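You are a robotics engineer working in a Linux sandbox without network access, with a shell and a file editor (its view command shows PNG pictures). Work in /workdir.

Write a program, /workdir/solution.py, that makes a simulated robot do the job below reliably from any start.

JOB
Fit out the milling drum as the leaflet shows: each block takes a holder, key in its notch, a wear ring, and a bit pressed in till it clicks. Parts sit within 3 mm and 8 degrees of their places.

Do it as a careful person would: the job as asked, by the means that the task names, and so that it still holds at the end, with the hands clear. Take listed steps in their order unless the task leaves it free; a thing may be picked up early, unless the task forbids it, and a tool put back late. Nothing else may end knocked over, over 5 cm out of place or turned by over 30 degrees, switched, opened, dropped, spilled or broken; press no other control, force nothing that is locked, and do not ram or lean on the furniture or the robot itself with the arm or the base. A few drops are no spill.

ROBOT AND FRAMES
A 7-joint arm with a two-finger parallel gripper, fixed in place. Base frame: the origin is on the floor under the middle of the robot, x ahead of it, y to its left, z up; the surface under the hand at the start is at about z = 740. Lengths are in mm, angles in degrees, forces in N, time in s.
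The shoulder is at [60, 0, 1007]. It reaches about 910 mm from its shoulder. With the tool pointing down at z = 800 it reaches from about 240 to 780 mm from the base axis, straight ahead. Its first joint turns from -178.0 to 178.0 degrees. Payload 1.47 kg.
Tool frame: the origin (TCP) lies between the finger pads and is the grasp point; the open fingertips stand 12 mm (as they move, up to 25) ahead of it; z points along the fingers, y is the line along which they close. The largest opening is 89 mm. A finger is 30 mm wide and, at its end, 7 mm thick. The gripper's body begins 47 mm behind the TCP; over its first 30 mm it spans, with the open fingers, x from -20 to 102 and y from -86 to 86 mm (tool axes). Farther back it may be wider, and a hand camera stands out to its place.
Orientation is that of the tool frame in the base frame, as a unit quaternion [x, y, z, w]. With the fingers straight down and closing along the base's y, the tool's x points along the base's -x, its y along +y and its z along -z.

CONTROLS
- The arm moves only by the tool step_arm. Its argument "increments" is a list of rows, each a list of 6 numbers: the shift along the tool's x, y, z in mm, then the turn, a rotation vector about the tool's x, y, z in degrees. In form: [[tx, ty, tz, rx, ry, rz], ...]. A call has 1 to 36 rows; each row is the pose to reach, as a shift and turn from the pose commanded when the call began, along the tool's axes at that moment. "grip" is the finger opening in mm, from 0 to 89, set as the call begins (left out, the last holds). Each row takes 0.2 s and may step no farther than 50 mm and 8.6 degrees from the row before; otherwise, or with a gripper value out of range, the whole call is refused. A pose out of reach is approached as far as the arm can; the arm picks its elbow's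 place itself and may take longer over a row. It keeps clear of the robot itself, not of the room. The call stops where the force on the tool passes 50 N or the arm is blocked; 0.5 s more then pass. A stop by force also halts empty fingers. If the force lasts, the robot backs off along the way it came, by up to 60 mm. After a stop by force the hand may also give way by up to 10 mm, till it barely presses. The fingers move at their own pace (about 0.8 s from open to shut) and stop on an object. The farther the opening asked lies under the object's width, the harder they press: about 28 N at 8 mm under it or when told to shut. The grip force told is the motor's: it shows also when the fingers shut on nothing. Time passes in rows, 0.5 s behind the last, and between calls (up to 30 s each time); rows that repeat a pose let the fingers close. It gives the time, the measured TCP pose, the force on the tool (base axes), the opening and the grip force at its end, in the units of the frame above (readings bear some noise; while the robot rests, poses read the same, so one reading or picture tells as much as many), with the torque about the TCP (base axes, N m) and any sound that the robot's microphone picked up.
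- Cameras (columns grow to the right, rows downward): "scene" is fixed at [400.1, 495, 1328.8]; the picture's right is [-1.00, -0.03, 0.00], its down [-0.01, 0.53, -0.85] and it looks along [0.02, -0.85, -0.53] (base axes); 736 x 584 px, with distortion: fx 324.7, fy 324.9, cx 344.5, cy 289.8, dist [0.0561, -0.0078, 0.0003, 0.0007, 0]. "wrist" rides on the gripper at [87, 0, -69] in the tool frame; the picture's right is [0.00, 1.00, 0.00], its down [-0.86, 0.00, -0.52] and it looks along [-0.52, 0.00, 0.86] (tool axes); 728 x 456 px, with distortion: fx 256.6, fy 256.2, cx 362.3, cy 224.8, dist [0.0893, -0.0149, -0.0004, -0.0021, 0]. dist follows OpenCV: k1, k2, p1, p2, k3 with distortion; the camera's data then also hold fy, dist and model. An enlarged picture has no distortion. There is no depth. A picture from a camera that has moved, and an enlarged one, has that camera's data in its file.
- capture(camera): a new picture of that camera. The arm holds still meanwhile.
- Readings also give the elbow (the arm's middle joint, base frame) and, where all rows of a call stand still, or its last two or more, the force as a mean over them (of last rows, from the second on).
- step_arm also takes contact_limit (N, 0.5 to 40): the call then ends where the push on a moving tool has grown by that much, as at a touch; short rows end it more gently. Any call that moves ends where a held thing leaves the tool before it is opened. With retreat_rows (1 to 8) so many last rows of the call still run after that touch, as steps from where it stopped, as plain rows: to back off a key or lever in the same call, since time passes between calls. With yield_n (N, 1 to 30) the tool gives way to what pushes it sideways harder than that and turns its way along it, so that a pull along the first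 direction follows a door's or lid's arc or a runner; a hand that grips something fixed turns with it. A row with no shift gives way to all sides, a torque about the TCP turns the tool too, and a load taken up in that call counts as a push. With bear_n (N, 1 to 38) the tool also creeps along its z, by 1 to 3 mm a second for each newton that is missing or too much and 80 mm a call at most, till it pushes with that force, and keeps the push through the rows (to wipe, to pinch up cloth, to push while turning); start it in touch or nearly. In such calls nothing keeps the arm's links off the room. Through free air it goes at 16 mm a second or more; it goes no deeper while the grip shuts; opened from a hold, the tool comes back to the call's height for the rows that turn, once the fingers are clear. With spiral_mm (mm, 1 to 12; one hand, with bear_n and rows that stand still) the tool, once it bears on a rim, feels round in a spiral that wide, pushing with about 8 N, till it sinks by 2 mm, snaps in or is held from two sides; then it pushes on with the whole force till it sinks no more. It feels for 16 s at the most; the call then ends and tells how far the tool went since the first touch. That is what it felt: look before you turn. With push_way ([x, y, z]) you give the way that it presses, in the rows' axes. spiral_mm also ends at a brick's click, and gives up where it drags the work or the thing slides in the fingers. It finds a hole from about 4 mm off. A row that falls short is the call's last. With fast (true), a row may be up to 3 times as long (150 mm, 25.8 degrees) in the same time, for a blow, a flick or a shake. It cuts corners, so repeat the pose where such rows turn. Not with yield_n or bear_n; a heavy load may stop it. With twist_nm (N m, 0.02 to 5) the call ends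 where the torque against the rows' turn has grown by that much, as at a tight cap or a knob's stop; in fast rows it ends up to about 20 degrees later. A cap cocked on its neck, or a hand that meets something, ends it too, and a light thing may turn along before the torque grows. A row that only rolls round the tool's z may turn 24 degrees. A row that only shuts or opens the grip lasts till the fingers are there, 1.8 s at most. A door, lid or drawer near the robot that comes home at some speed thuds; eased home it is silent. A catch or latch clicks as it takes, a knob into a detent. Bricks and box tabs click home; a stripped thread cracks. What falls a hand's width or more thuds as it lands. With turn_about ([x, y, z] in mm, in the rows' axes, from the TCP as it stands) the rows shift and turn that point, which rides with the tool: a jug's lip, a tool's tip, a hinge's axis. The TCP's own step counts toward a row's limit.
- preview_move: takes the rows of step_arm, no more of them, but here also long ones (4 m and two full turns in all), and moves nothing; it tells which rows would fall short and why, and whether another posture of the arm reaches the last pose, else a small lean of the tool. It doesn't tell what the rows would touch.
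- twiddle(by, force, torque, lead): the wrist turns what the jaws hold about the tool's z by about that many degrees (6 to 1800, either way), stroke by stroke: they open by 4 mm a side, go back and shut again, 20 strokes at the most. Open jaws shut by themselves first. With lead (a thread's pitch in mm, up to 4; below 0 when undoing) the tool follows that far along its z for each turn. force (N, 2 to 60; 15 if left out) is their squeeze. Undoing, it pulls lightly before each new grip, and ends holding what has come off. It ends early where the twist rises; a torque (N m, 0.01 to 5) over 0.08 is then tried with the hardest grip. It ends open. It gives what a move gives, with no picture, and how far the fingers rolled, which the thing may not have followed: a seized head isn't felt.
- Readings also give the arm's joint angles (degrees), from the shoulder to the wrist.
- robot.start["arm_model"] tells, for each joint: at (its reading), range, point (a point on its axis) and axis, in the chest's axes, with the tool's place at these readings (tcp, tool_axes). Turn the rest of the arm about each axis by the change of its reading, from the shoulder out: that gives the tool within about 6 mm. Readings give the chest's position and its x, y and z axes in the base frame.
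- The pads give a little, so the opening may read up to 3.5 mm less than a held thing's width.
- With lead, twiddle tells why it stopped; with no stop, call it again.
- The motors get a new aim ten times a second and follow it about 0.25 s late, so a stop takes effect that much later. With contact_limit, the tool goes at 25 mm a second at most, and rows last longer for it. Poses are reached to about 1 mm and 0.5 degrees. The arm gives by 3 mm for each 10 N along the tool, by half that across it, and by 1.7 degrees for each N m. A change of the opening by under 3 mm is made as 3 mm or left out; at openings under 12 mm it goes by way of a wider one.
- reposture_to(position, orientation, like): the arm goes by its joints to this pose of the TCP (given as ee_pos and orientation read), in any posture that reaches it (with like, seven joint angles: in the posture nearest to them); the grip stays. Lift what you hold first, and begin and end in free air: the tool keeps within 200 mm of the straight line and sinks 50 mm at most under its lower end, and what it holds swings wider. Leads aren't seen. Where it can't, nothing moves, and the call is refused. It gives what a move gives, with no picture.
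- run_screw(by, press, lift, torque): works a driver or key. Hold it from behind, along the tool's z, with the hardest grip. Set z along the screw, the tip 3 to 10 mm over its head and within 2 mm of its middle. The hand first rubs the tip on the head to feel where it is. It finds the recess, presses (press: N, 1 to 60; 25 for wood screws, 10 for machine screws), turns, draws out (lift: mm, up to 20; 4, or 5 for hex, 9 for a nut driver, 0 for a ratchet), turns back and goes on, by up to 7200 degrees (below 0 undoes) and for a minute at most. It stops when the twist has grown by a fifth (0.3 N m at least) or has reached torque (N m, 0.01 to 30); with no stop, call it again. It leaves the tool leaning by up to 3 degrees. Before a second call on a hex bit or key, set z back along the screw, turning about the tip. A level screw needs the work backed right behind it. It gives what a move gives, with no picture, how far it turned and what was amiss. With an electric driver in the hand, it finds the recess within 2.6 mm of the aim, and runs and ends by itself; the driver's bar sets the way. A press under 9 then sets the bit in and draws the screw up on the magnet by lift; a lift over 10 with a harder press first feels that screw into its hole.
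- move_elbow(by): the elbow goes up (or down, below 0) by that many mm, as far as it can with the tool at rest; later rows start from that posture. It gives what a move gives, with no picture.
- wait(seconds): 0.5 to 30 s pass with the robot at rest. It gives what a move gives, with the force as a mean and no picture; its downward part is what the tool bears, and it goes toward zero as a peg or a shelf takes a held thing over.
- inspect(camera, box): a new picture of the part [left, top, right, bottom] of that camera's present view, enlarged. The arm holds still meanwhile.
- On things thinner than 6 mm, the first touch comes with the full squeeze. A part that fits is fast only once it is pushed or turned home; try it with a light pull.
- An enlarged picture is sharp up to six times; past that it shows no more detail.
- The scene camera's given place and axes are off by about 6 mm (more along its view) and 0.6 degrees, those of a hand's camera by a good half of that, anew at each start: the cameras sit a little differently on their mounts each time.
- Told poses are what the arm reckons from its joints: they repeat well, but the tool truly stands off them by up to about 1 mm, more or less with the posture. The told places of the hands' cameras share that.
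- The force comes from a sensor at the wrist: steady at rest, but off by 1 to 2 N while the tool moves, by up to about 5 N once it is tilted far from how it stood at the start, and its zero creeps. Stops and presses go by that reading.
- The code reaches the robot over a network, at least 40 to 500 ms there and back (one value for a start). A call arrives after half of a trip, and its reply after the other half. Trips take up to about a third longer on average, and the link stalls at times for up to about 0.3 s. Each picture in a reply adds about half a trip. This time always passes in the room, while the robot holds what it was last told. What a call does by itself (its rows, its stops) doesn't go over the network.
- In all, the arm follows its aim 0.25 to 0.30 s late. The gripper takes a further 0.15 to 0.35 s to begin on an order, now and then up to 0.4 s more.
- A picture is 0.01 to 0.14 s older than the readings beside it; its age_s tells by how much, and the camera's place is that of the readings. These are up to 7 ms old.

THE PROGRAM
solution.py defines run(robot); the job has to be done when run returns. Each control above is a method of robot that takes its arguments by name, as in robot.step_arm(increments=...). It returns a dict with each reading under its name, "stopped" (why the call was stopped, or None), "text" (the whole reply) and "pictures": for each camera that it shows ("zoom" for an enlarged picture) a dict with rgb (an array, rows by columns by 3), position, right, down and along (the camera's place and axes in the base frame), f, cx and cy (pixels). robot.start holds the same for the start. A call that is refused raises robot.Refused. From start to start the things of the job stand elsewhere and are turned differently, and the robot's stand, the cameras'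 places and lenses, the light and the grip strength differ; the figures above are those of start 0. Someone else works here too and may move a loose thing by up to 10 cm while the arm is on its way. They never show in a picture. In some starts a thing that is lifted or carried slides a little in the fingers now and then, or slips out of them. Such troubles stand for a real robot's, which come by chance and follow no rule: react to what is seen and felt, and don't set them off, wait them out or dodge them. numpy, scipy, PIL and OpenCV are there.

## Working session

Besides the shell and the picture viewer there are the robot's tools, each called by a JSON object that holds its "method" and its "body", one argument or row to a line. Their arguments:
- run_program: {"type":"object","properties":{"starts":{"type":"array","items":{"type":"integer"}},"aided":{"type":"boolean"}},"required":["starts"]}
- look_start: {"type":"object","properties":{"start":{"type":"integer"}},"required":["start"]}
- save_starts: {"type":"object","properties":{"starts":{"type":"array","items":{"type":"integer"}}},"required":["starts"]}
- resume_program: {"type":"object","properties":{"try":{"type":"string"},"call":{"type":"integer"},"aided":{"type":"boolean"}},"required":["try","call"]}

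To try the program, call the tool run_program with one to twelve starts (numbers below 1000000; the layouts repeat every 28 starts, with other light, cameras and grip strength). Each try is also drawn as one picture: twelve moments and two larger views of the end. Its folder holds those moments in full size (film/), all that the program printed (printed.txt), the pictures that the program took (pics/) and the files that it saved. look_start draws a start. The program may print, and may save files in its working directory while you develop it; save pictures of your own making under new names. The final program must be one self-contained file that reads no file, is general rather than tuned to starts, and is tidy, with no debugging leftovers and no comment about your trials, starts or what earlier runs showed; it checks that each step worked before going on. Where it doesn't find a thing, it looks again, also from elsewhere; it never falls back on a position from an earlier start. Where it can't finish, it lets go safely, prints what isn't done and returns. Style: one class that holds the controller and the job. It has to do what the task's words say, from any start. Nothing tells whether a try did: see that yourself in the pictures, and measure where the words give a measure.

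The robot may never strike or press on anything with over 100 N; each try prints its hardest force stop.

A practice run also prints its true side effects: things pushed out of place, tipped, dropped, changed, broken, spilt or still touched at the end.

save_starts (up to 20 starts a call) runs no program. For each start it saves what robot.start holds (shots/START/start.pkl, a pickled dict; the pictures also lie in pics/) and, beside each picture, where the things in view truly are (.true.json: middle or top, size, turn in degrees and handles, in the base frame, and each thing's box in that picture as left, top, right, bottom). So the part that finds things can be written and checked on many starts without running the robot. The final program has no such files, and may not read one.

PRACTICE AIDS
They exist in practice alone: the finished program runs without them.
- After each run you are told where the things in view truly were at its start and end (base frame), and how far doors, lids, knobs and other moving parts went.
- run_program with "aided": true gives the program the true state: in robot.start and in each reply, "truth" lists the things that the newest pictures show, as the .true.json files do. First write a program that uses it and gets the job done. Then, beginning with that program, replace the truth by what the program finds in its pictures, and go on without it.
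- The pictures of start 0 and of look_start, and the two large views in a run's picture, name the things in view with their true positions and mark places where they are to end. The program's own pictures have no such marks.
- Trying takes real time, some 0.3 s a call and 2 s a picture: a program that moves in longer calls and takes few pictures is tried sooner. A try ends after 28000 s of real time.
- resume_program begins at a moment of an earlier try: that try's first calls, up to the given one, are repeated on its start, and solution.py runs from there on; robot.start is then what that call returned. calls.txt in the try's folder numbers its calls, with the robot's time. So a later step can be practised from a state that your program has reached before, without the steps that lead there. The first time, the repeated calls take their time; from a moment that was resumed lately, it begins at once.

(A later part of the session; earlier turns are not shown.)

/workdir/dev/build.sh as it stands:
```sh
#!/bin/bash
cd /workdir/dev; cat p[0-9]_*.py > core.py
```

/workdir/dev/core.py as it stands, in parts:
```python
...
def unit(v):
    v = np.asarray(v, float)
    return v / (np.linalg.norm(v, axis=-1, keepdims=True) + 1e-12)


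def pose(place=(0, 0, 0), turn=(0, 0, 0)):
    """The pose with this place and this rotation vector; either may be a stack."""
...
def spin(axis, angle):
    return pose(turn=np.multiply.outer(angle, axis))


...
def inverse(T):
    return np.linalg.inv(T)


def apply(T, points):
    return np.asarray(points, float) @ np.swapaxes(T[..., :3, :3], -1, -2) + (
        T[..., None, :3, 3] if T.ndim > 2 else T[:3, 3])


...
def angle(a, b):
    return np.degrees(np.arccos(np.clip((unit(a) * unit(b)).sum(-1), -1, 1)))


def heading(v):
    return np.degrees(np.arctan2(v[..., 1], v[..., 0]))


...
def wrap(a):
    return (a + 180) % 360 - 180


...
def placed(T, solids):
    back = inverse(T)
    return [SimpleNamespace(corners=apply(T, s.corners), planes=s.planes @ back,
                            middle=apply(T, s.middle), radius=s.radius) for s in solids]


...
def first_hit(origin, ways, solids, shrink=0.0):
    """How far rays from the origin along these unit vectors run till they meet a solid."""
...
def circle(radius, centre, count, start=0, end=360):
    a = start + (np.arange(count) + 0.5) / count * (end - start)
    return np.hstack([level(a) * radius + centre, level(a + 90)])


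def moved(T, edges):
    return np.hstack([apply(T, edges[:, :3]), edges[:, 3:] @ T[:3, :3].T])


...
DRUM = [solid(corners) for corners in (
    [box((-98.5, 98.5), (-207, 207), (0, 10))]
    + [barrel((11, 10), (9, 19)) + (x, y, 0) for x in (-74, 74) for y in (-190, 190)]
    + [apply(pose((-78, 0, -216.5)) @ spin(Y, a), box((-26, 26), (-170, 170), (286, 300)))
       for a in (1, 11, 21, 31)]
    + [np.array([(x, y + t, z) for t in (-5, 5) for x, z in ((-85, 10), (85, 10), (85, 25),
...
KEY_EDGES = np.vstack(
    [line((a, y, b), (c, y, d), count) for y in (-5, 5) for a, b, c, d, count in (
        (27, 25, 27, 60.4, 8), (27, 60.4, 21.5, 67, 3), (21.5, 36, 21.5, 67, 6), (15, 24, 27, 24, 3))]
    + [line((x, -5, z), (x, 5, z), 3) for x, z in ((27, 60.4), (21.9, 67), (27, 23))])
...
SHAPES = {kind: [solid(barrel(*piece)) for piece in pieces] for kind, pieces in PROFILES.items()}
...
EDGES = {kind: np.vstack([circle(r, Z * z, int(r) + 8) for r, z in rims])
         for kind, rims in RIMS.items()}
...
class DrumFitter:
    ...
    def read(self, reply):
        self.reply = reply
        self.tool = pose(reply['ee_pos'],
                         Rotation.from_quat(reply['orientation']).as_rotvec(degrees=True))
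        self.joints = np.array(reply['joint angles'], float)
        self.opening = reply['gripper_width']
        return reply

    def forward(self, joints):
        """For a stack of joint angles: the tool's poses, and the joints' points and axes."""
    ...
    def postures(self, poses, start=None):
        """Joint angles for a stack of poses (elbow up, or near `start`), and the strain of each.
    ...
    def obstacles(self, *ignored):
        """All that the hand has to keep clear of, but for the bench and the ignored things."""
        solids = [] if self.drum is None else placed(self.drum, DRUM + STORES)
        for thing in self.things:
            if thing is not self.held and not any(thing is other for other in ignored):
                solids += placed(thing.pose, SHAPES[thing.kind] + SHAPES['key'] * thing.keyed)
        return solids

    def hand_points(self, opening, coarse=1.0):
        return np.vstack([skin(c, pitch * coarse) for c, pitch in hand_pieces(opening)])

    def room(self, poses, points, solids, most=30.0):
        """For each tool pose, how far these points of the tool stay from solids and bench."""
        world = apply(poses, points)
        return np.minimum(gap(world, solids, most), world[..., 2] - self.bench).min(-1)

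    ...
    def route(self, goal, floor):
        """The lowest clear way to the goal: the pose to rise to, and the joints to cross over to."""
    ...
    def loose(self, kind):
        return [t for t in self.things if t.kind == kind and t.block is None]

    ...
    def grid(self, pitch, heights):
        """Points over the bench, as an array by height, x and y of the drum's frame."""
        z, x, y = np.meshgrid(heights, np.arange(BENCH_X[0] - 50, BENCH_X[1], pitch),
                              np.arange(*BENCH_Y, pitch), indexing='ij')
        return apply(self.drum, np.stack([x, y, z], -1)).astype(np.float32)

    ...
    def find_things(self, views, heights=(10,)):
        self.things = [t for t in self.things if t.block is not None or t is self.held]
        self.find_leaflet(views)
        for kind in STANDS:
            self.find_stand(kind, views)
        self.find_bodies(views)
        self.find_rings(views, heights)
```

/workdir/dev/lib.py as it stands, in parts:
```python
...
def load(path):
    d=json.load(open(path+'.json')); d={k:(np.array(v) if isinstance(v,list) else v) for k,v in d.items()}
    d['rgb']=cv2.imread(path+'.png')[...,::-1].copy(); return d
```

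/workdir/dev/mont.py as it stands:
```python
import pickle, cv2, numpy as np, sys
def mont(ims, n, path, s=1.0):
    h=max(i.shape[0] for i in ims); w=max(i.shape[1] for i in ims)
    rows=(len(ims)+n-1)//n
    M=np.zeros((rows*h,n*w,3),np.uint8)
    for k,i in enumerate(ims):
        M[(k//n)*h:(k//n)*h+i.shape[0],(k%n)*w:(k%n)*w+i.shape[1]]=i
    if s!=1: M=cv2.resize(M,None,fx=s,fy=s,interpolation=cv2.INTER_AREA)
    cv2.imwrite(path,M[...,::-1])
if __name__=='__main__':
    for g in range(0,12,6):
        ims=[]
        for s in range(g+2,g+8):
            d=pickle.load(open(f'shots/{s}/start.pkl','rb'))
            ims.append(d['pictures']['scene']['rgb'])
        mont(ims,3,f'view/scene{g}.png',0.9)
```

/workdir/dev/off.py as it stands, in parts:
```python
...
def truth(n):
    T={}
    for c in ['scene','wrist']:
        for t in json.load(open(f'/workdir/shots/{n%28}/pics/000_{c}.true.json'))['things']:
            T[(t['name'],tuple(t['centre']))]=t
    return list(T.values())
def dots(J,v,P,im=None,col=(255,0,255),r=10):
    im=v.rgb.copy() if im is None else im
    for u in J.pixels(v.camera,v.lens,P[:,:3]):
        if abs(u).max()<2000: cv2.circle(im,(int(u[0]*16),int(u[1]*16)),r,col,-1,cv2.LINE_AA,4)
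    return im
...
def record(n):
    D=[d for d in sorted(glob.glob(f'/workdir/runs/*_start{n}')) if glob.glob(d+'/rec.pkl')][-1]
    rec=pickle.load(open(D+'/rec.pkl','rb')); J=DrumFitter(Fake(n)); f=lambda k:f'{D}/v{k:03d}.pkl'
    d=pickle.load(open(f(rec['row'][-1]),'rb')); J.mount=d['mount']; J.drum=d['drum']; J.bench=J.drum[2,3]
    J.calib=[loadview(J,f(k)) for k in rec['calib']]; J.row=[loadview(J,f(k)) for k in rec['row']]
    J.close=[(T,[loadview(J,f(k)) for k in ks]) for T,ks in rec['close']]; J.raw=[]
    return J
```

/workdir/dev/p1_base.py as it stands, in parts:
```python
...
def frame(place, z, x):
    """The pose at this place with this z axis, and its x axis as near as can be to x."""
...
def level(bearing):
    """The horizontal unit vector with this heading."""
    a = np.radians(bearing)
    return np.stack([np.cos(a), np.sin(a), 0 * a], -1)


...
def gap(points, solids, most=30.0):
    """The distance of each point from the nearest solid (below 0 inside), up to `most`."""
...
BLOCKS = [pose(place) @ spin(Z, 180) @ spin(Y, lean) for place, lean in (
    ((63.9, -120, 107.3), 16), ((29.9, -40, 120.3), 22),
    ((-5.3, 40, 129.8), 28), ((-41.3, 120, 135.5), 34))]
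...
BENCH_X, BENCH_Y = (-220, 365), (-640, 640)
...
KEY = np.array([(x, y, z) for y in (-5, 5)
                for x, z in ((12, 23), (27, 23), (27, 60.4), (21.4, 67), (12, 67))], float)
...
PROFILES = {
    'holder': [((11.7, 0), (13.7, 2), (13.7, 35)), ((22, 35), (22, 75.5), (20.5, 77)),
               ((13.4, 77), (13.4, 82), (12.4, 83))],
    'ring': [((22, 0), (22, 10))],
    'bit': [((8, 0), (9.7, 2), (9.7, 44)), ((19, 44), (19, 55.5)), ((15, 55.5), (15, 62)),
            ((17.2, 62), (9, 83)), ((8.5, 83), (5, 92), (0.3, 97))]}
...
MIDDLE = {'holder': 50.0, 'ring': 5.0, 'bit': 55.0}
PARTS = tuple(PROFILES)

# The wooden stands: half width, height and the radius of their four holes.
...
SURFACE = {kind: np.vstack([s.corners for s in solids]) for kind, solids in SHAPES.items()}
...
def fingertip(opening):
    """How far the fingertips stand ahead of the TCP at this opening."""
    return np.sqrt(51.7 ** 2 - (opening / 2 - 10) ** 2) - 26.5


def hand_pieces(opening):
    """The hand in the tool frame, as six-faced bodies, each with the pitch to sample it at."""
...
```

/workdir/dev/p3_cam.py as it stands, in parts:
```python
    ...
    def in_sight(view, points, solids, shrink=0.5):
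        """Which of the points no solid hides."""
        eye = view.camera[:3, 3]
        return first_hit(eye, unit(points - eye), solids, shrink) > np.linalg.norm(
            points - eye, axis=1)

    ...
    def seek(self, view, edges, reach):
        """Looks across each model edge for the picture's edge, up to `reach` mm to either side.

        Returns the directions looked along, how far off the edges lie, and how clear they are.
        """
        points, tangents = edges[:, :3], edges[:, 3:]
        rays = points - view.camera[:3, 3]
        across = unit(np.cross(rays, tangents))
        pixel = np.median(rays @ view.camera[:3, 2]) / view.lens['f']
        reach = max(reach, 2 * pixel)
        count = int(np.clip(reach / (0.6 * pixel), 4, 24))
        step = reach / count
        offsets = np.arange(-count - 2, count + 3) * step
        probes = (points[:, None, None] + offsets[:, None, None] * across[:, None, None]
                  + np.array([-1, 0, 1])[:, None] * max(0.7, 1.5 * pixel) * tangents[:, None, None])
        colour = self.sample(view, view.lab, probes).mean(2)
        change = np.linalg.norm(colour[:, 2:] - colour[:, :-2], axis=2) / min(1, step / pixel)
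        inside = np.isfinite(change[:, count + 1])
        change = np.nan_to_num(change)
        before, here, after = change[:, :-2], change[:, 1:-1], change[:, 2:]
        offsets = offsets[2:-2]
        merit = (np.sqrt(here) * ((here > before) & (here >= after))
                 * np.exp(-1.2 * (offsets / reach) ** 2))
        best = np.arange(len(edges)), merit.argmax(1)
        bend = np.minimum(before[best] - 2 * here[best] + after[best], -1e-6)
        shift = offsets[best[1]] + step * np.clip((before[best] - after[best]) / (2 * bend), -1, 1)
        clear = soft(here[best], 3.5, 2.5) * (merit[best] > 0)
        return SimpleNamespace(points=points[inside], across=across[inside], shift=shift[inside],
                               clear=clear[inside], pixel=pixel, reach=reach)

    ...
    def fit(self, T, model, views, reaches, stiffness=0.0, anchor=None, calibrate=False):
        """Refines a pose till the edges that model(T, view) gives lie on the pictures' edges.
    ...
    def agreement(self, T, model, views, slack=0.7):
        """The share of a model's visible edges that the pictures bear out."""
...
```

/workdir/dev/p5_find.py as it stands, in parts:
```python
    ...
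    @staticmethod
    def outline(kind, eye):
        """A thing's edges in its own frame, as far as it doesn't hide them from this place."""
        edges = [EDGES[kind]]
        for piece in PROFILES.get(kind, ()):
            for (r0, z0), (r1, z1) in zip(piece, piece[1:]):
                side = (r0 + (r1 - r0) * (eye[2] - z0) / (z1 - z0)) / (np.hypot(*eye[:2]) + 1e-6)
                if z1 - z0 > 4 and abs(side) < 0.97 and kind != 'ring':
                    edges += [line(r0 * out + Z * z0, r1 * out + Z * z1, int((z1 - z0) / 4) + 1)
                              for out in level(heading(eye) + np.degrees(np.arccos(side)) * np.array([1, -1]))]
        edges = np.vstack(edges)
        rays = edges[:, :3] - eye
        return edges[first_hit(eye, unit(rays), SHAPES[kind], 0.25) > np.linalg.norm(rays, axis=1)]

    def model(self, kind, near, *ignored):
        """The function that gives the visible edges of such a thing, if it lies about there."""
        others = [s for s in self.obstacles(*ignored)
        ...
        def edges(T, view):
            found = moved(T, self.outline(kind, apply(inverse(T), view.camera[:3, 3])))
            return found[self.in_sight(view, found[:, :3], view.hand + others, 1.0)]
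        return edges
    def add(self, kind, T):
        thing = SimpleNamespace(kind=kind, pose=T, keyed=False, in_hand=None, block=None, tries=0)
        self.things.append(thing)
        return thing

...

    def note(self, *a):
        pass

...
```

View /workdir/view/a.png

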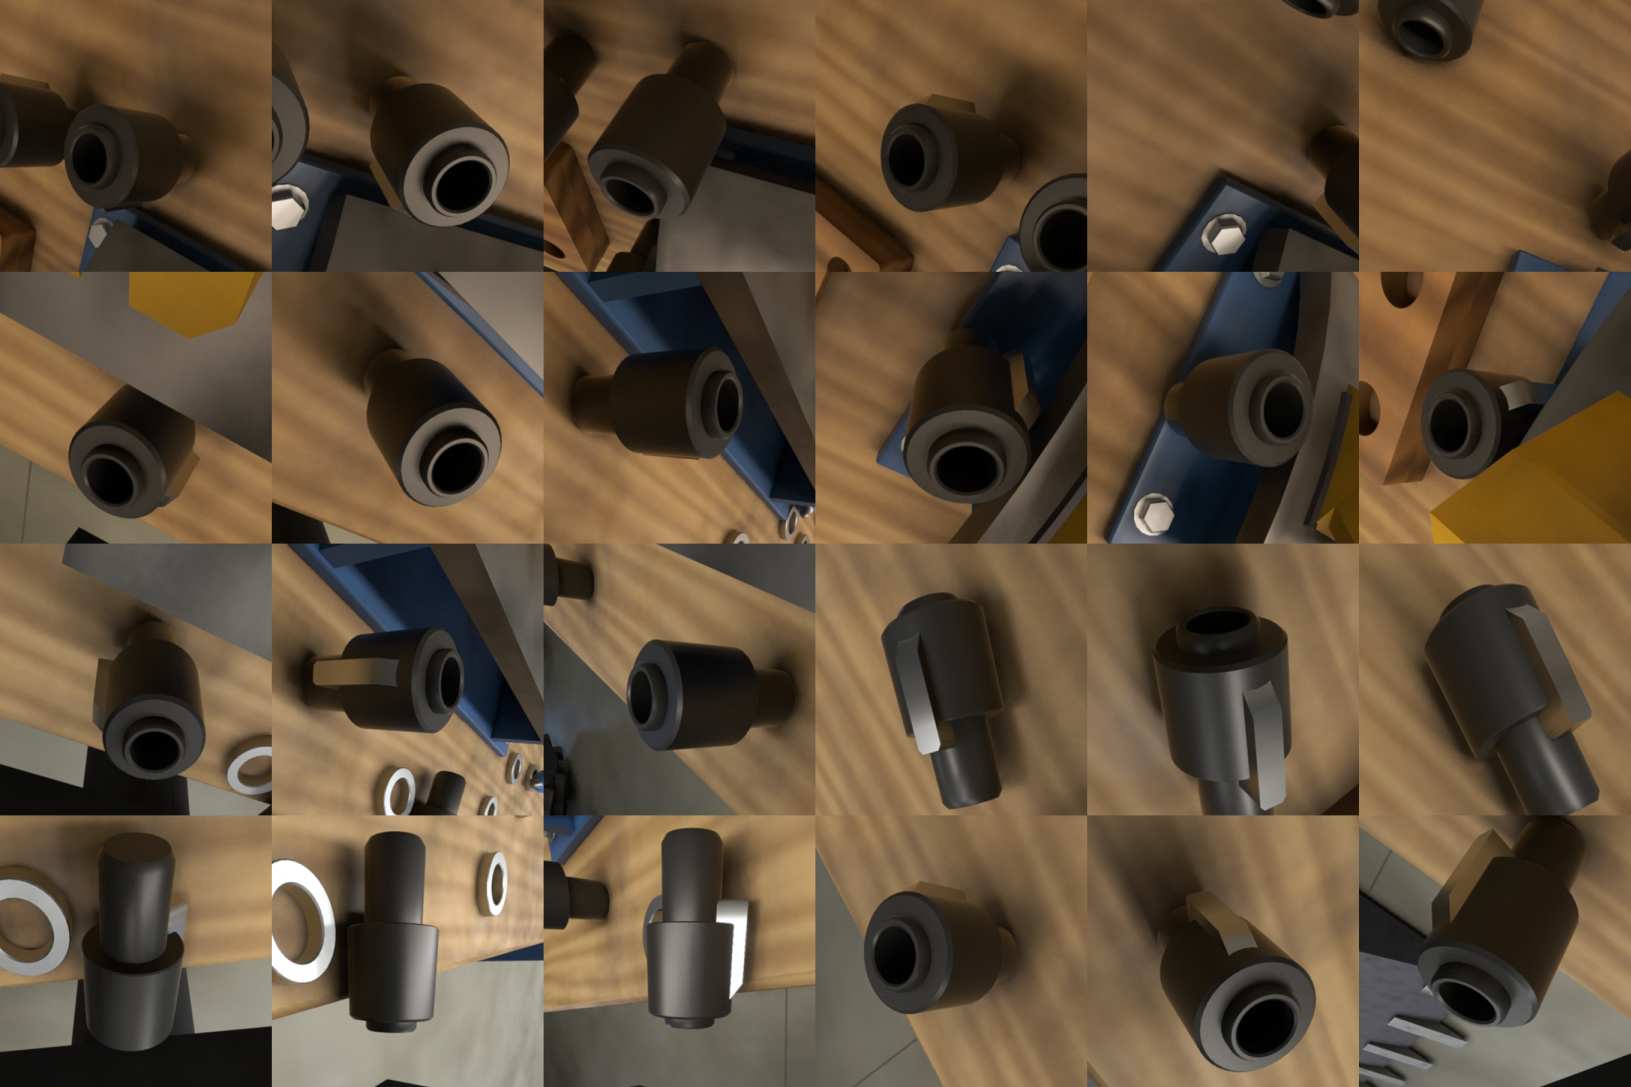

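```bash
cd /workdir; sed -n 38,58p runs/013_start20/calls.txt | cut -c1-200; ls runs/013_start20/film; cd dev; python3 - <<'E'
from off import *
J=record(20); J.find_things(J.row+J.calib[1:])
T,vs=J.close[1]; h=min(J.loose('holder'),key=lambda t:np.linalg.norm(t.pose[:3,3]-T[:3,3]))
prev=J.close[0][1][-1].tool
for v in vs:
    print(v.tool[:3,3],v.tool[:3,2])
    J.tool=prev; J.joints=J.postures(prev[None])[0][0]
    top,q=J.route(v.tool,0)
    path=J.forward(np.linspace(J.postures(top[None],J.joints)[0][0],q,30))[0]
    print(' top',top[:3,3],'room to holder',J.room(path,J.hand_points(89),placed(h.pose,SHAPES['holder']),100).round())
    prev=v.tool
E
```

```text
38 67.0 s inspect
39 68.8 s reposture_to
40 70.3 s reposture_to
41 70.5 s inspect
42 71.7 s step_arm
43 73.9 s reposture_to
44 75.0 s step_arm
45 75.3 s inspect
46 77.1 s reposture_to
47 78.7 s reposture_to
48 79.0 s inspect
49 80.5 s step_arm
50 82.3 s reposture_to
51 84.1 s reposture_to
52 85.3 s step_arm
53 85.5 s inspect
54 87.5 s reposture_to
55 87.7 s inspect
56 89.9 s reposture_to
57 90.1 s inspect
58 91.8 s step_arm
00_0s.png
01_14s.png
02_20s.png
03_32s.png
04_38s.png
05_61s.png
06_67s.png
07_79s.png
08_84s.png
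09_96s.png
10_102s.png
11_108s.png
[584.  190.2 885.4] [-0.12  0.58 -0.81]
 top [674.9 165.4 871.7] room to holder [92. 92. 91. 90. 90. 89. 88. 87. 86. 86. 86. 85. 85. 85. 84. 83. 83. 83. 83. 82. 82. 83. 83. 83. 84. 84. 86. 88. 89. 91.]
[605.5 320.5 884.1] [ 0.26 -0.26 -0.93]
 top [584.  190.2 914.1] room to holder [100. 100. 100.  98.  96.  93.  90.  86.  84.  81.  78.  75.  73.  71.  69.  67.  66.  65.  64.  63.  64.  64.  65.  67.  70.  73.  76.  79.  83.  87.]
[457.4 287.4 908.8] [ 0.67 -0.11 -0.74]
 top [605.5 320.5 884.1] room to holder [ 66.  67.  68.  70.  72.  74.  76.  78.  80.  82.  85.  87.  90.  93.  96. 100. 100. 100. 100. 100. 100. 100. 100. 100. 100. 100. 100. 100. 100. 100.]
```

```bash
cd /workdir/dev; python3 - <<'E'
import re
s=open('p5_find.py').read()
s=s.replace('''    def outline(kind, eye):
        """A thing's edges in its own frame, as far as it doesn't hide them from this place."""
        edges = [EDGES[kind]]
''','''    def outline(kind, eye, keyed=False):
        """A thing's edges in its own frame, as far as it doesn't hide them from this place."""
        edges = [EDGES[kind]] + [KEY_EDGES] * keyed
''')
s=s.replace('''        return edges[first_hit(eye, unit(rays), SHAPES[kind], 0.25) > np.linalg.norm(rays, axis=1)]

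    def model(self, kind, near, *ignored):
''','''        return edges[first_hit(eye, unit(rays), SHAPES[kind] + SHAPES['key'] * keyed, 0.25)
                     > np.linalg.norm(rays, axis=1)]

    def model(self, kind, near, *ignored, keyed=False):
''')
s=s.replace('''apply(inverse(T), view.camera[:3, 3])))
''','''apply(inverse(T), view.camera[:3, 3]), keyed))
''')
s=s.replace('''    def note(self, *a):''','''    def find_key(self, thing, views, rolls=np.arange(0, 360, 3)):
        """Turns a holder's frame to where its key shows; returns by how much that place leads."""
        poses = thing.pose @ spin(Z, rolls)
        others = self.obstacles(thing)
        marks = np.zeros(len(rolls))
        for view in views:
            edges, owner = [], []
            for k, T in enumerate(poses):
                eye = apply(inverse(T), view.camera[:3, 3])
                rays = KEY_EDGES[:, :3] - eye
                shown = first_hit(eye, unit(rays), SHAPES['holder'] + SHAPES['key'],
                                  0.25) > np.linalg.norm(rays, axis=1)
                edges.append(moved(T, KEY_EDGES[shown]))
                owner += [k] * shown.sum()
            edges = np.vstack(edges)
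            shown = self.in_sight(view, edges[:, :3], view.hand + others, 1.0)
            if shown.any():
                e = self.seek(view, edges[shown], 1.6)
                np.add.at(marks, np.array(owner)[shown][e.inside],
                          e.clear * np.exp(-0.5 * (e.shift / 0.8) ** 2) - 0.3)
        best = marks.argmax()
        thing.pose = poses[best]
        return marks[best] - marks[np.abs(wrap(rolls - rolls[best])) > 35].max(initial=0)

    def note(self, *a):''')
open('p5_find.py','w').write(s)
s=open('p3_cam.py').read()
s=s.replace("clear=clear[inside], pixel=pixel, reach=reach)","clear=clear[inside], inside=inside, pixel=pixel, reach=reach)")
open('p3_cam.py','w').write(s)
E
./build.sh; cat >> off.py <<'E'
def scene(n):
    import os
    J=record(n); f=f'/workdir/dev/cache/{n}.pkl'
    if os.path.exists(f): J.things=pickle.load(open(f,'rb'))
    else:
        J.find_things(J.row+J.calib[1:]); os.makedirs('/workdir/dev/cache',exist_ok=True); pickle.dump(J.things,open(f,'wb'))
    return J
E
cat > t7.py <<'E'
from off import *
for n in map(int,sys.argv[1:]):
    J=scene(n); tr=[t for t in truth(n) if t['name']=='bit holder']; out=[]
    for T,vs in J.close:
        h=min(J.loose('holder'),key=lambda t:np.linalg.norm(t.pose[:3,3]-T[:3,3])); t0=time.time()
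        m=J.model('holder',h.pose[:3,3],h); h.pose=J.fit(h.pose,m,vs,(4,3,2,1.5,1),[0,0,0,0,0,1]); a=J.agreement(h.pose,m,vs)
        lead=J.find_key(h,vs); m=J.model('holder',h.pose[:3,3],h,keyed=True); h.pose=J.fit(h.pose,m,vs,(2,1.5,1,1)); h.keyed=True
        c=apply(h.pose,(2.5,0,41.5)); t=min(tr,key=lambda t:np.linalg.norm(c-t['centre']))
        out.append(f"[a{a:.2f} l{lead:.0f} e{np.linalg.norm(c-t['centre']):.1f} "+(f"k{wrap(heading(h.pose[:3,0])-t['yaw']+90):.0f}" if t['tilt']<3 else f"t{t['tilt']}/{angle(h.pose[:3,2],Z):.0f} kz{np.degrees(np.arcsin(h.pose[2,0])):.0f}")+"]")
    print(n,*out,round(time.time()-t0,1))
    pickle.dump(J.things,open(f'/workdir/dev/cache/k{n}.pkl','wb'))
E
python3 t7.py 0 3 5 9 11 12 13 15 18 19 20 27
```

```text
0 [a0.69 l44 e1.3 k-0] [a0.75 l32 e1.1 k-0] [a0.70 l23 e1.0 k-1] [a0.73 l32 e1.1 k-1] 0.2
3 [a0.78 l23 e1.6 k-0] [a0.59 l2 e1.7 k3] [a0.66 l21 e0.8 k0] [a0.55 l30 e0.9 k-3] 0.2
5 [a0.75 l26 e1.6 k0] [a0.74 l32 e1.9 k0] [a0.28 l0 e9.9 k-13] [a0.70 l26 e1.9 k0] 0.2
9 [a0.69 l31 e0.9 k-0] [a0.69 l7 e0.7 k1] [a0.72 l20 e1.0 k-0] [a0.74 l13 e1.0 k-1] 0.2
11 [a0.71 l19 e1.1 k-0] [a0.72 l30 e1.2 k0] [a0.72 l31 e1.0 t65/65 kz-8] [a0.70 l35 e1.1 k0] 0.2
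12 [a0.75 l25 e1.1 k-0] [a0.70 l49 e0.1 t90/90 kz82] [a0.75 l14 e1.3 t90/90 kz-42] [a0.70 l29 e1.1 k0] 0.2
13 [a0.74 l6 e1.9 t90/90 kz-42] [a0.74 l20 e2.4 k-24] [a0.71 l8 e1.9 k2] [a0.70 l25 e2.1 k-0] 0.1
15 [a0.75 l35 e1.5 k0] [a0.72 l31 e0.8 t90/90 kz-24] [a0.77 l32 e1.3 k-0] [a0.74 l38 e1.5 k-1] 0.2
18 [a0.71 l28 e1.8 k0] [a0.65 l33 e1.5 t171/171 kz5] [a0.74 l17 e1.3 k-14] [a0.70 l39 e1.8 k-1] 0.2
19 [a0.72 l14 e0.4 k1] [a0.69 l28 e1.2 k-0] [a0.75 l11 e0.9 k1] [a0.76 l29 e1.1 t90/90 kz-43] 0.1
20 [a0.69 l13 e1.6 k1] [a0.23 l-6 e2.2 k1] [a0.70 l16 e1.3 k-1] [a0.67 l16 e1.4 k2] 0.1
27 [a0.69 l37 e1.2 t69/69 kz-13] [a0.71 l15 e1.3 k-0] [a0.70 l11 e1.4 k0] [a0.68 l35 e1.5 k1] 0.2
```

```bash
cd /workdir/dev; cat > t8.py <<'E'
from off import *
ims=[]
for a in sys.argv[1:]:
    n,k=map(int,a.split(':')); J=record(n); J.things=pickle.load(open(f'cache/k{n}.pkl','rb'))
    T,vs=J.close[k]; h=min(J.loose('holder'),key=lambda t:np.linalg.norm(t.pose[:3,3]-T[:3,3])); m=J.model('holder',h.pose[:3,3],h,keyed=True)
    ims+=[dots(J,v,m(h.pose,v),r=20)[:,137:590] for v in vs]
mont(ims,6,'/workdir/view/a.png',0.6)
E
python3 t8.py 13:1 18:2 11:2 27:0 15:1 18:1 5:2 3:1
```

```text
(no output)
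```

View /workdir/view/a.png

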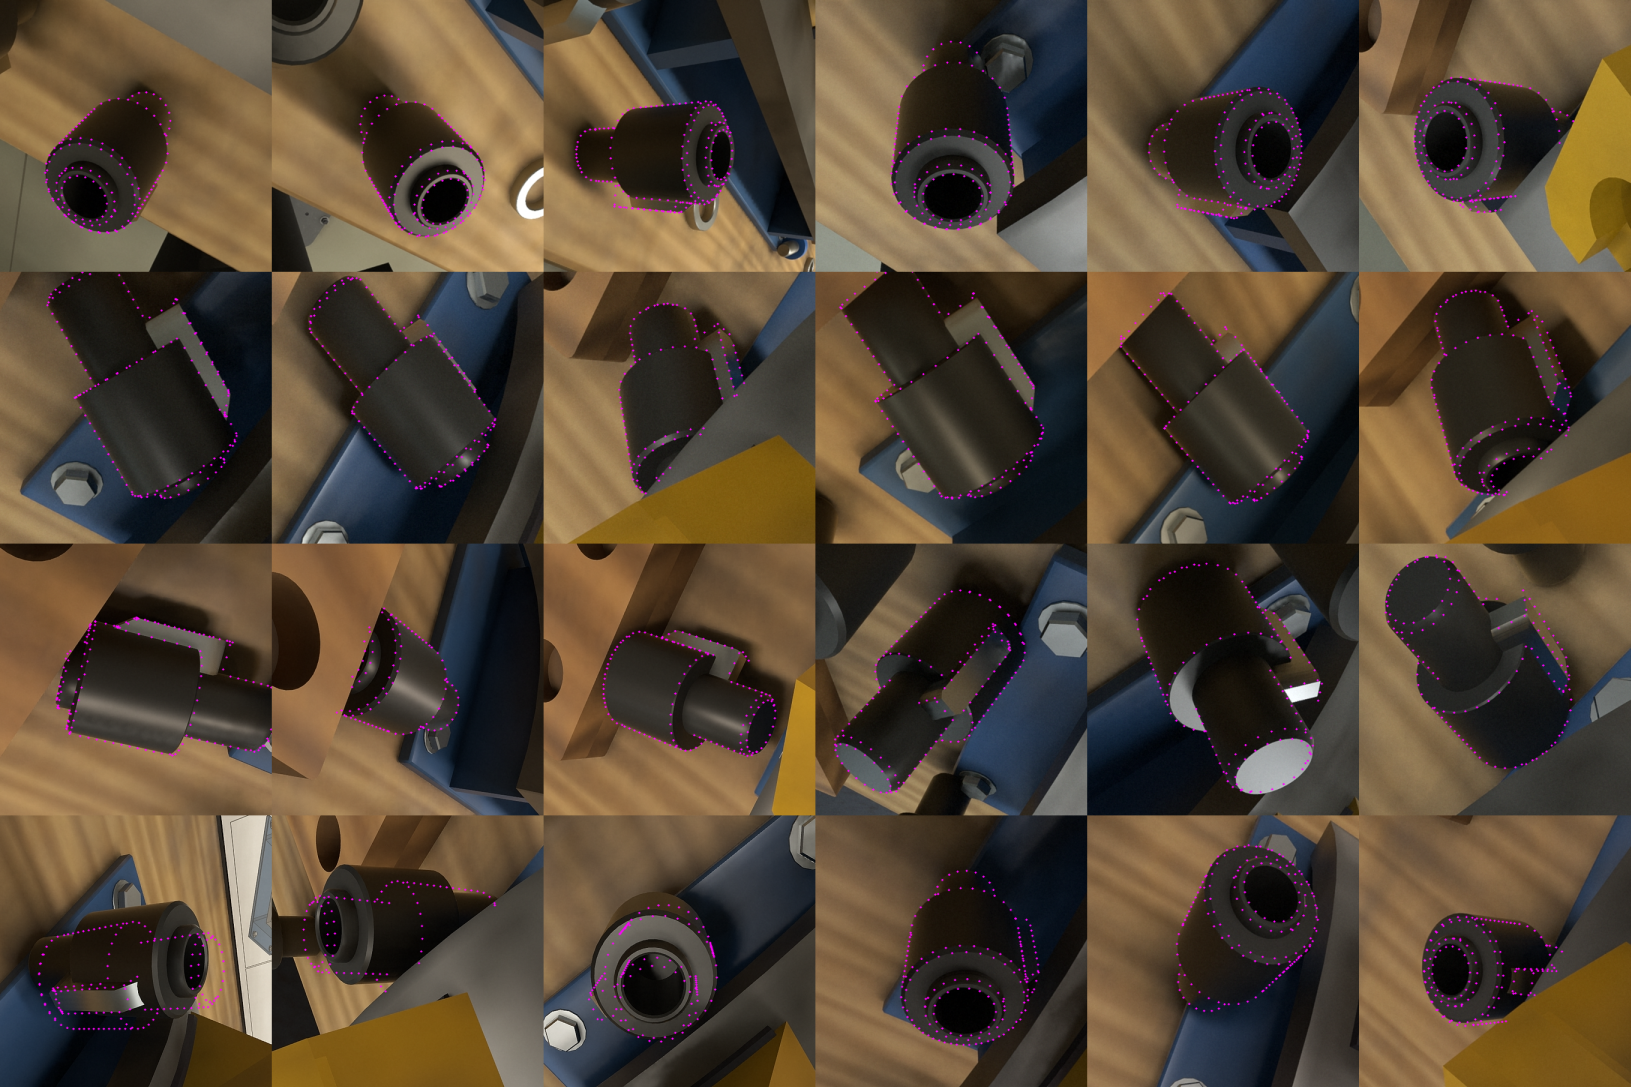

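```bash
cd /workdir/dev; python3 - <<'E'
s=open('p1_base.py').read()
s=s.replace('''class_marker''','')
s+='''

def grips(kind, first_roll=0.0):
    """The ways to hold a part: the tool's poses in the part's frame, their widths and their costs.

    They come as arrays by style and by roll about the part's axis. A style is a pitch about the
    closing line and a place on the pads; with a pitch above 0 the camera faces the part's foot.
    """
    styles = []
    for pitch in range(-60, 61, 15) if kind == 'ring' else range(-165, 181, 15):
        sine, cosine = abs(np.sin(np.radians(pitch))), np.cos(np.radians(pitch))
        if kind == 'ring':
            # The pads' lowest corners stay just off the bench, close to where the ring touches.
            aside = (45 - abs(pitch)) / 5.5
            places = [(5, np.sign(pitch) * (15.5 - 3.5 * sine - aside * cosine),
                       3.5 * cosine - aside * sine, abs(pitch) / 15)]
        elif kind == 'holder':
            places = [(57.5, 0, 12, 0), (57.5, 6, 8, 0.5), (57.5, -6, 8, 0.5), (66, 0, 7, 0.8)]
        else:
            places = [(50, 0, 13, 0), (50, 0, 8, 0.2), (50, 6, 8, 0.3), (50, -6, 8, 0.3)]
        styles += [(pitch, *place) for place in places]
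    pitch, height, side, reach, cost = np.array(styles).T[..., None]
    rolls = first_roll + np.arange(0, 360, 15)
    widths = np.full(len(rolls), 2.0 * GRIP_RADIUS[kind])
    key_side = level(rolls)[:, 1]
    if kind == 'holder':
        widths = 22 + np.maximum(22, 27 * np.abs(key_side) + 5 * np.abs(level(rolls)[:, 0]))
    bulge = widths - 2 * GRIP_RADIUS[kind]
    shift = np.stack(np.broadcast_arrays(-side, -np.sign(key_side) * bulge / 2,
                                         reach - fingertip(widths)), -1)
    poses = pose(height[..., None] * Z) @ spin(Z, rolls) @ spin(Y, 180 - pitch) @ pose(shift)
    return poses, widths + 0 * cost, cost + np.abs(pitch) / 90 + np.minimum(bulge, 1.0)
'''
s=s.replace('''PARTS = tuple(PROFILES)
''','''GRIP_RADIUS = {'holder': 22, 'ring': 22, 'bit': 19}
PARTS = tuple(PROFILES)

# How high a fitted part's underside lies over its block's face, how far it has to go from where
# it begins to enter, and how far short of its seat the hand lets go of it.
SEAT = {'holder': -35.0, 'ring': 42.0, 'bit': 8.0}
TRAVEL = {'holder': 35.0, 'ring': 6.0, 'bit': 44.0}
LET_GO = {'holder': 0.0, 'ring': 0.0, 'bit': 19.0}
''')
open('p1_base.py','w').write(s)
E
cat > p6_plan.py <<'E'

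    # ------------------------------------------------------------ planning

    def seat(self, kind, block):
        return self.drum @ BLOCKS[block] @ pose(Z * SEAT[kind])

    def rate(self, tools, widths, ways, solids, depth=55.0):
        """What it costs to bring the opened hand to each of these poses from `depth` mm along its
        way; infinite where the arm can't get there or the hand has no room."""
        shape = tools.shape[:-2]
        ways = np.broadcast_to(ways, shape + (3,)).reshape(-1, 3)
        widths = np.broadcast_to(widths, shape).ravel().round()
        tools = tools.reshape(-1, 4, 4)
        corners = np.vstack([c for c, _ in hand_pieces(widths.max())])
        live = np.flatnonzero((tools[:, 2, 2] < -0.2)
                              & (apply(tools, corners)[..., 2].min(1) > self.bench - 3))
        costs = np.full(len(tools), np.inf)
        if len(live):
            joints, strain = self.postures(tools[live])
            costs[live] = strain + self.postures(pose(depth * ways[live]) @ tools[live])[1]
            elbow, wrist = np.moveaxis(self.forward(joints)[1][:, [3, 5], None], 1, 0)
            forearm = wrist + np.linspace(0, 1, 8)[:, None] * (elbow - wrist)
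            costs[live[gap(forearm, solids, 70).min(1) < 65]] = np.inf
        for width in np.unique(widths):
            points = self.hand_points(width + 8)
            margin = np.where(points[:, 2] < -35, 6.0, 0.0)
            for back in (0, 0.2 * depth, 0.55 * depth, depth):
                live = np.flatnonzero(np.isfinite(costs) & (widths == width))
                if len(live):
                    world = apply(pose(back * ways[live]) @ tools[live], points)
                    room = (gap(world, solids, 16) - margin).min(1)
                    above = (world[..., 2] - self.bench - margin).min(1)
                    costs[live] += np.where((room < 0.5) | (above < 0.9), np.inf,
                                            0.8 / (1 + np.maximum(room, 0) / 2) ** 1.5)
        return costs.reshape(shape)

    def picks(self, thing, at=None):
        """The grips on a part, with what it costs to take it by each where it lies."""
        T = thing.pose if at is None else at
        lying = abs(T[2, 2]) < 0.9
        poses, widths, costs = grips(thing.kind, heading(T[2, :3]) if lying else 0)
        tools = T @ poses
        costs = costs + self.rate(tools, widths, -tools[..., :3, 2], self.obstacles(thing))
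        return poses, widths, costs + 1.5 * np.abs(tools[..., 2, 1])

    def fittings(self, thing, block, poses, widths):
        """For each of these grips, the cheapest pose of the part in its seat, and its cost."""
        seat = self.seat(thing.kind, block)
        seats = seat @ spin(Z, [0] if thing.kind == 'holder' else np.arange(0, 360, 15))
        tools = pose(seat[:3, 2] * LET_GO[thing.kind]) @ seats @ poses[:, None]
        costs = self.rate(tools, widths[:, None], seat[:3, 2], self.obstacles(thing))
        return seats[costs.argmin(1)], costs.min(1)

    def direct_plan(self, thing, block, picks):
        """The cheapest way to take a part and fit it with one grip."""
        poses, widths, costs = picks
        if thing.kind == 'holder':
            chosen = np.isfinite(costs)
        else:
            chosen = np.isfinite(costs) & (np.arange(costs.shape[1]) == costs.argmin(1)[:, None])
        if not chosen.any():
            return SimpleNamespace(cost=np.inf)
        seats, more = self.fittings(thing, block, poses[chosen], widths[chosen])
        best = np.argmin(costs[chosen] + more)
        return SimpleNamespace(cost=(costs[chosen] + more)[best], grip=poses[chosen][best],
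                               width=widths[chosen][best], goal=seats[best], fits=True)

    def free_spots(self, thing, count=5):
        """Open places on the bench within easy reach, with a cost for each."""
        spots = self.grid(20, [0])[0].reshape(-1, 3).astype(float)
        edge = apply(inverse(self.drum), spots)[:, 0] - BENCH_X[0]
        room = np.min([gap(spots + Z * z, self.obstacles(thing), 120) for z in (5, 35)], 0)
        distance = np.linalg.norm((spots - self.shoulder)[:, :2], axis=1)
        costs = ((120 - room) / 25 + np.maximum(0, 150 - edge) / 40 + np.abs(distance - 450) / 120
                 + np.linalg.norm(spots - thing.pose[:3, 3], axis=1) / 400)
        costs[(edge < 70) | (room < 45)] = np.inf
        found = []
        while len(found) < count and np.isfinite(costs.min()):
            found.append((spots[costs.argmin()], costs.min()))
            costs[np.linalg.norm(spots - found[-1][0], axis=1) < 90] = np.inf
        return found

    def rests(self, thing, spot, grip):
        """The poses in which a part held by this grip can be put down there, with their costs."""
        bearings = heading(spot - self.shoulder) + np.arange(0, 360, 30)
        found = []
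        if thing.kind != 'bit':
            found += [(pose(spot, Z * bearing), 0.0) for bearing in bearings]
        if thing.kind != 'ring':
            up = -grip[:3, 2] * (1, 1, 0)
            for bearing in bearings[3:10]:
                T = frame(spot, level(bearing), Z) @ spin(Z, -heading(up)) @ pose(-Z * MIDDLE[thing.kind])
                lowest = apply(T, np.vstack([SURFACE[thing.kind]] + [KEY] * thing.keyed))[:, 2].min()
                found.append((pose(Z * (self.bench - lowest)) @ T, 3.0 * (thing.kind == 'holder')
                              + angle(level(bearing), self.shoulder - spot) / 90))
        return found

    def regrip_plan(self, thing, block, picks):
        """The cheapest way to put a part down in the open, so that it can be fitted from there."""
        poses, widths, costs = picks
        rolls = costs.argmin(1)
        styles = [k for k in np.argsort(costs.min(1))[:14] if np.isfinite(costs[k].min())]
        options = [SimpleNamespace(cost=costs[k, rolls[k]] + spot_cost + rest_cost, goal=T, fits=False,
                                   grip=poses[k, rolls[k]], width=widths[k, rolls[k]])
                   for spot, spot_cost in self.free_spots(thing) for k in styles
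                   for T, rest_cost in self.rests(thing, spot, poses[k, rolls[k]])]
        if options:
            tools = np.array([o.goal @ o.grip for o in options])
            more = self.rate(tools, np.array([o.width for o in options]), -tools[:, :3, 2],
                             self.obstacles(thing))
            for option, cost in zip(options, more):
                option.cost += cost
        best = []
        for option in sorted(options, key=lambda o: o.cost):
            if len(best) < 4 and np.isfinite(option.cost) and all(
                    np.abs(o.goal - option.goal)[:3, 2:].max() > 0.1 for o in best):
                best.append(option)
        for option in best if block is not None else ():
            option.cost += min(15, self.direct_plan(thing, block, self.picks(thing, option.goal)).cost)
        return min(best, key=lambda o: o.cost, default=SimpleNamespace(cost=np.inf))
E
./build.sh; cat > t9.py <<'E'
from off import *
def desc(p):
    if not np.isfinite(p.cost): return 'NONE'
    G=p.grip; d=-G[2,:3]; return f"{p.cost:.1f}/p{np.degrees(np.arctan2(d[0],d[2])):.0f}"+('' if p.fits else ('up' if p.goal[2,2]>.9 else 'ly'))+(f"w{p.width:.0f}" if p.width>44.2 else '')
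if __name__=='__main__':
 for n in map(int,sys.argv[1:]):
    J=scene(n); J.things=pickle.load(open(f'cache/k{n}.pkl','rb')); t0=time.time()
    for kind in PARTS:
        out=[]; L=J.loose(kind)
        for b,t in enumerate(L):
            pk=J.picks(t); p=J.direct_plan(t,b,pk); s=f"t{angle(t.pose[:3,2],Z):.0f} r{np.linalg.norm((t.pose[:3,3]-J.shoulder)[:2]):.0f} "+desc(p)
            if p.cost>8: s+=' -> '+desc(J.regrip_plan(t,b,pk))
            out.append(s)
        for b,t in enumerate(L): t.pose=J.seat(kind,b); t.block=b
        print(n,kind[0],' | '.join(out))
    print('   time',round(time.time()-t0))
E
python3 t9.py 0 11 12
```

```text
0 h t0 r593 0.7/p0 | t0 r658 0.6/p15 | t0 r661 0.9/p30 | t0 r474 3.1/p0
0 r t0 r359 1.9/p15 | t1 r288 6.2/p-15 | t0 r434 2.4/p15 | t0 r346 5.2/p30
0 b t89 r614 NONE -> NONE | t89 r659 1.3/p75 | t90 r324 NONE -> NONE | t89 r803 NONE -> NONE
   time 14
11 h t0 r571 0.6/p15 | t0 r304 4.8/p15w48 | t65 r517 NONE -> 11.7/p75lyw46 | t1 r520 0.9/p30
11 r t0 r545 1.5/p0 | t0 r565 2.5/p15 | t0 r652 2.8/p30 | t1 r219 4.9/p30
11 b t89 r275 NONE -> NONE | t73 r486 1.8/p75 | t89 r396 1.9/p75 | t89 r368 2.0/p90
   time 14
12 h t0 r304 2.6/p15 | t90 r627 NONE -> 22.0/p-90ly | t90 r268 NONE -> 15.8/p-120lyw48 | t0 r474 1.7/p45w45
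12 r t0 r237 6.4/p-30 | t1 r424 1.7/p15 | t0 r326 2.8/p30 | t0 r506 3.6/p30
12 b t89 r675 1.9/p90 | t88 r663 2.1/p90 | t102 r557 1.7/p75 | t87 r666 2.8/p105
   time 12
```

```bash
cd /workdir/dev; cat > t10.py <<'E'
from off import *
n,kind,k=int(sys.argv[1]),sys.argv[2],int(sys.argv[3])
J=scene(n); J.things=pickle.load(open(f'cache/k{n}.pkl','rb'))
t=J.loose(kind)[k]; print(t.pose[:3,3],t.pose[:3,2],J.bench)
P,W,C=J.picks(t); print(np.isfinite(C).sum())
for s in range(len(C)):
    if np.isfinite(C[s]).any():
        d=-P[s,0][2,:3]; print(round(np.degrees(np.arctan2(d[0],d[2]))),s%4,C[s].argmin(),C[s].min().round(1),end=' | ')
P,W,C0=grips(kind,heading(t.pose[2,:3])); T=t.pose@P
c=J.rate(T,W,-T[...,:3,2],[]); print('\nfree',np.isfinite(c).sum())
E
python3 t10.py 0 bit 0; python3 t10.py 0 bit 1;python3 t10.py 0 bit 2
```

```text
[ 308.96 -561.34  757.53] [-0.75  0.66  0.02] 741.0342203241868
0

free 40
[ 122.6  -655.71  758.75] [-0.58  0.81  0.01] 741.0342203241868
52
-105 0 0 2.5 | -105 1 0 2.7 | -105 2 0 2.9 | -105 3 0 2.8 | -90 0 0 2.2 | -90 1 0 2.4 | -90 2 0 2.5 | -90 3 0 2.4 | -75 0 0 1.5 | -75 1 0 1.7 | -75 2 0 1.8 | -75 3 0 1.8 | -60 1 0 1.5 | -60 2 0 1.6 | -60 3 0 1.7 | 30 1 12 3.7 | 30 3 12 3.7 | 45 1 12 2.3 | 45 3 12 2.3 | 60 1 12 1.5 | 60 2 12 1.7 | 60 3 12 1.6 | 75 0 12 1.1 | 75 1 12 1.3 | 75 2 12 1.4 | 75 3 12 1.4 | 90 0 12 1.2 | 90 1 12 1.4 | 90 2 12 1.5 | 90 3 12 1.5 | 105 0 12 1.4 | 105 1 12 1.6 | 105 2 12 1.7 | 105 3 12 1.8 | 
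free 52
[ 335.54 -170.29  759.77] [-0.99 -0.11  0.  ] 741.0342203241868
0

free 26
```

```bash
cd /workdir/dev; cat > t11.py <<'E'
from off import *
def top(J,s=1.5):
    im=np.full((int(680/s),int(1240/s),3),255,'u1'); B=inverse(J.drum)
    px=lambda P:np.c_[(620-P[:,1])/s,(400-P[:,0])/s]
    L=[(x,(200,200,200)) for x in placed(J.drum,DRUM)]
    for t in J.things: L+=[(x,dict(holder=(60,60,60),ring=(0,170,0),bit=(40,80,255)).get(t.kind,(200,150,90))) for x in placed(t.pose,SHAPES[t.kind]+SHAPES['key']*t.keyed)]
    for x,c in sorted(L,key=lambda e:e[0].corners[:,2].max()):
        h=cv2.convexHull((px(apply(B,x.corners))*16).astype('i4')); cv2.fillConvexPoly(im,h,c,cv2.LINE_AA,4); cv2.polylines(im,[h],True,(0,0,0),1,cv2.LINE_AA,4)
    for k in PARTS:
        for i,t in enumerate(J.loose(k)):
            p=px(apply(B@t.pose,[Z*MIDDLE[k]]))[0]; cv2.putText(im,f'{k[0]}{i}',(int(p[0]+14),int(p[1]-10)),0,0.5,(255,0,0),1,cv2.LINE_AA)
    r=px(apply(B,J.shoulder[None]))[0]
    for R in(300,700): cv2.circle(im,(int(r[0]),int(r[1])),int(R/s),(255,160,160),1)
    im[int(620/s)]=0
    return im
if __name__=='__main__':
  ims=[]
  for n in map(int,sys.argv[1:]):
    J=scene(n); J.things=pickle.load(open(f'cache/k{n}.pkl','rb')); im=top(J); cv2.putText(im,str(n),(5,30),0,1,(255,0,255),2); ims.append(im)
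  mont(ims,2,'/workdir/view/a.png')
E
python3 t11.py 0 11 12 15 13 19
```

```text
(no output)
```

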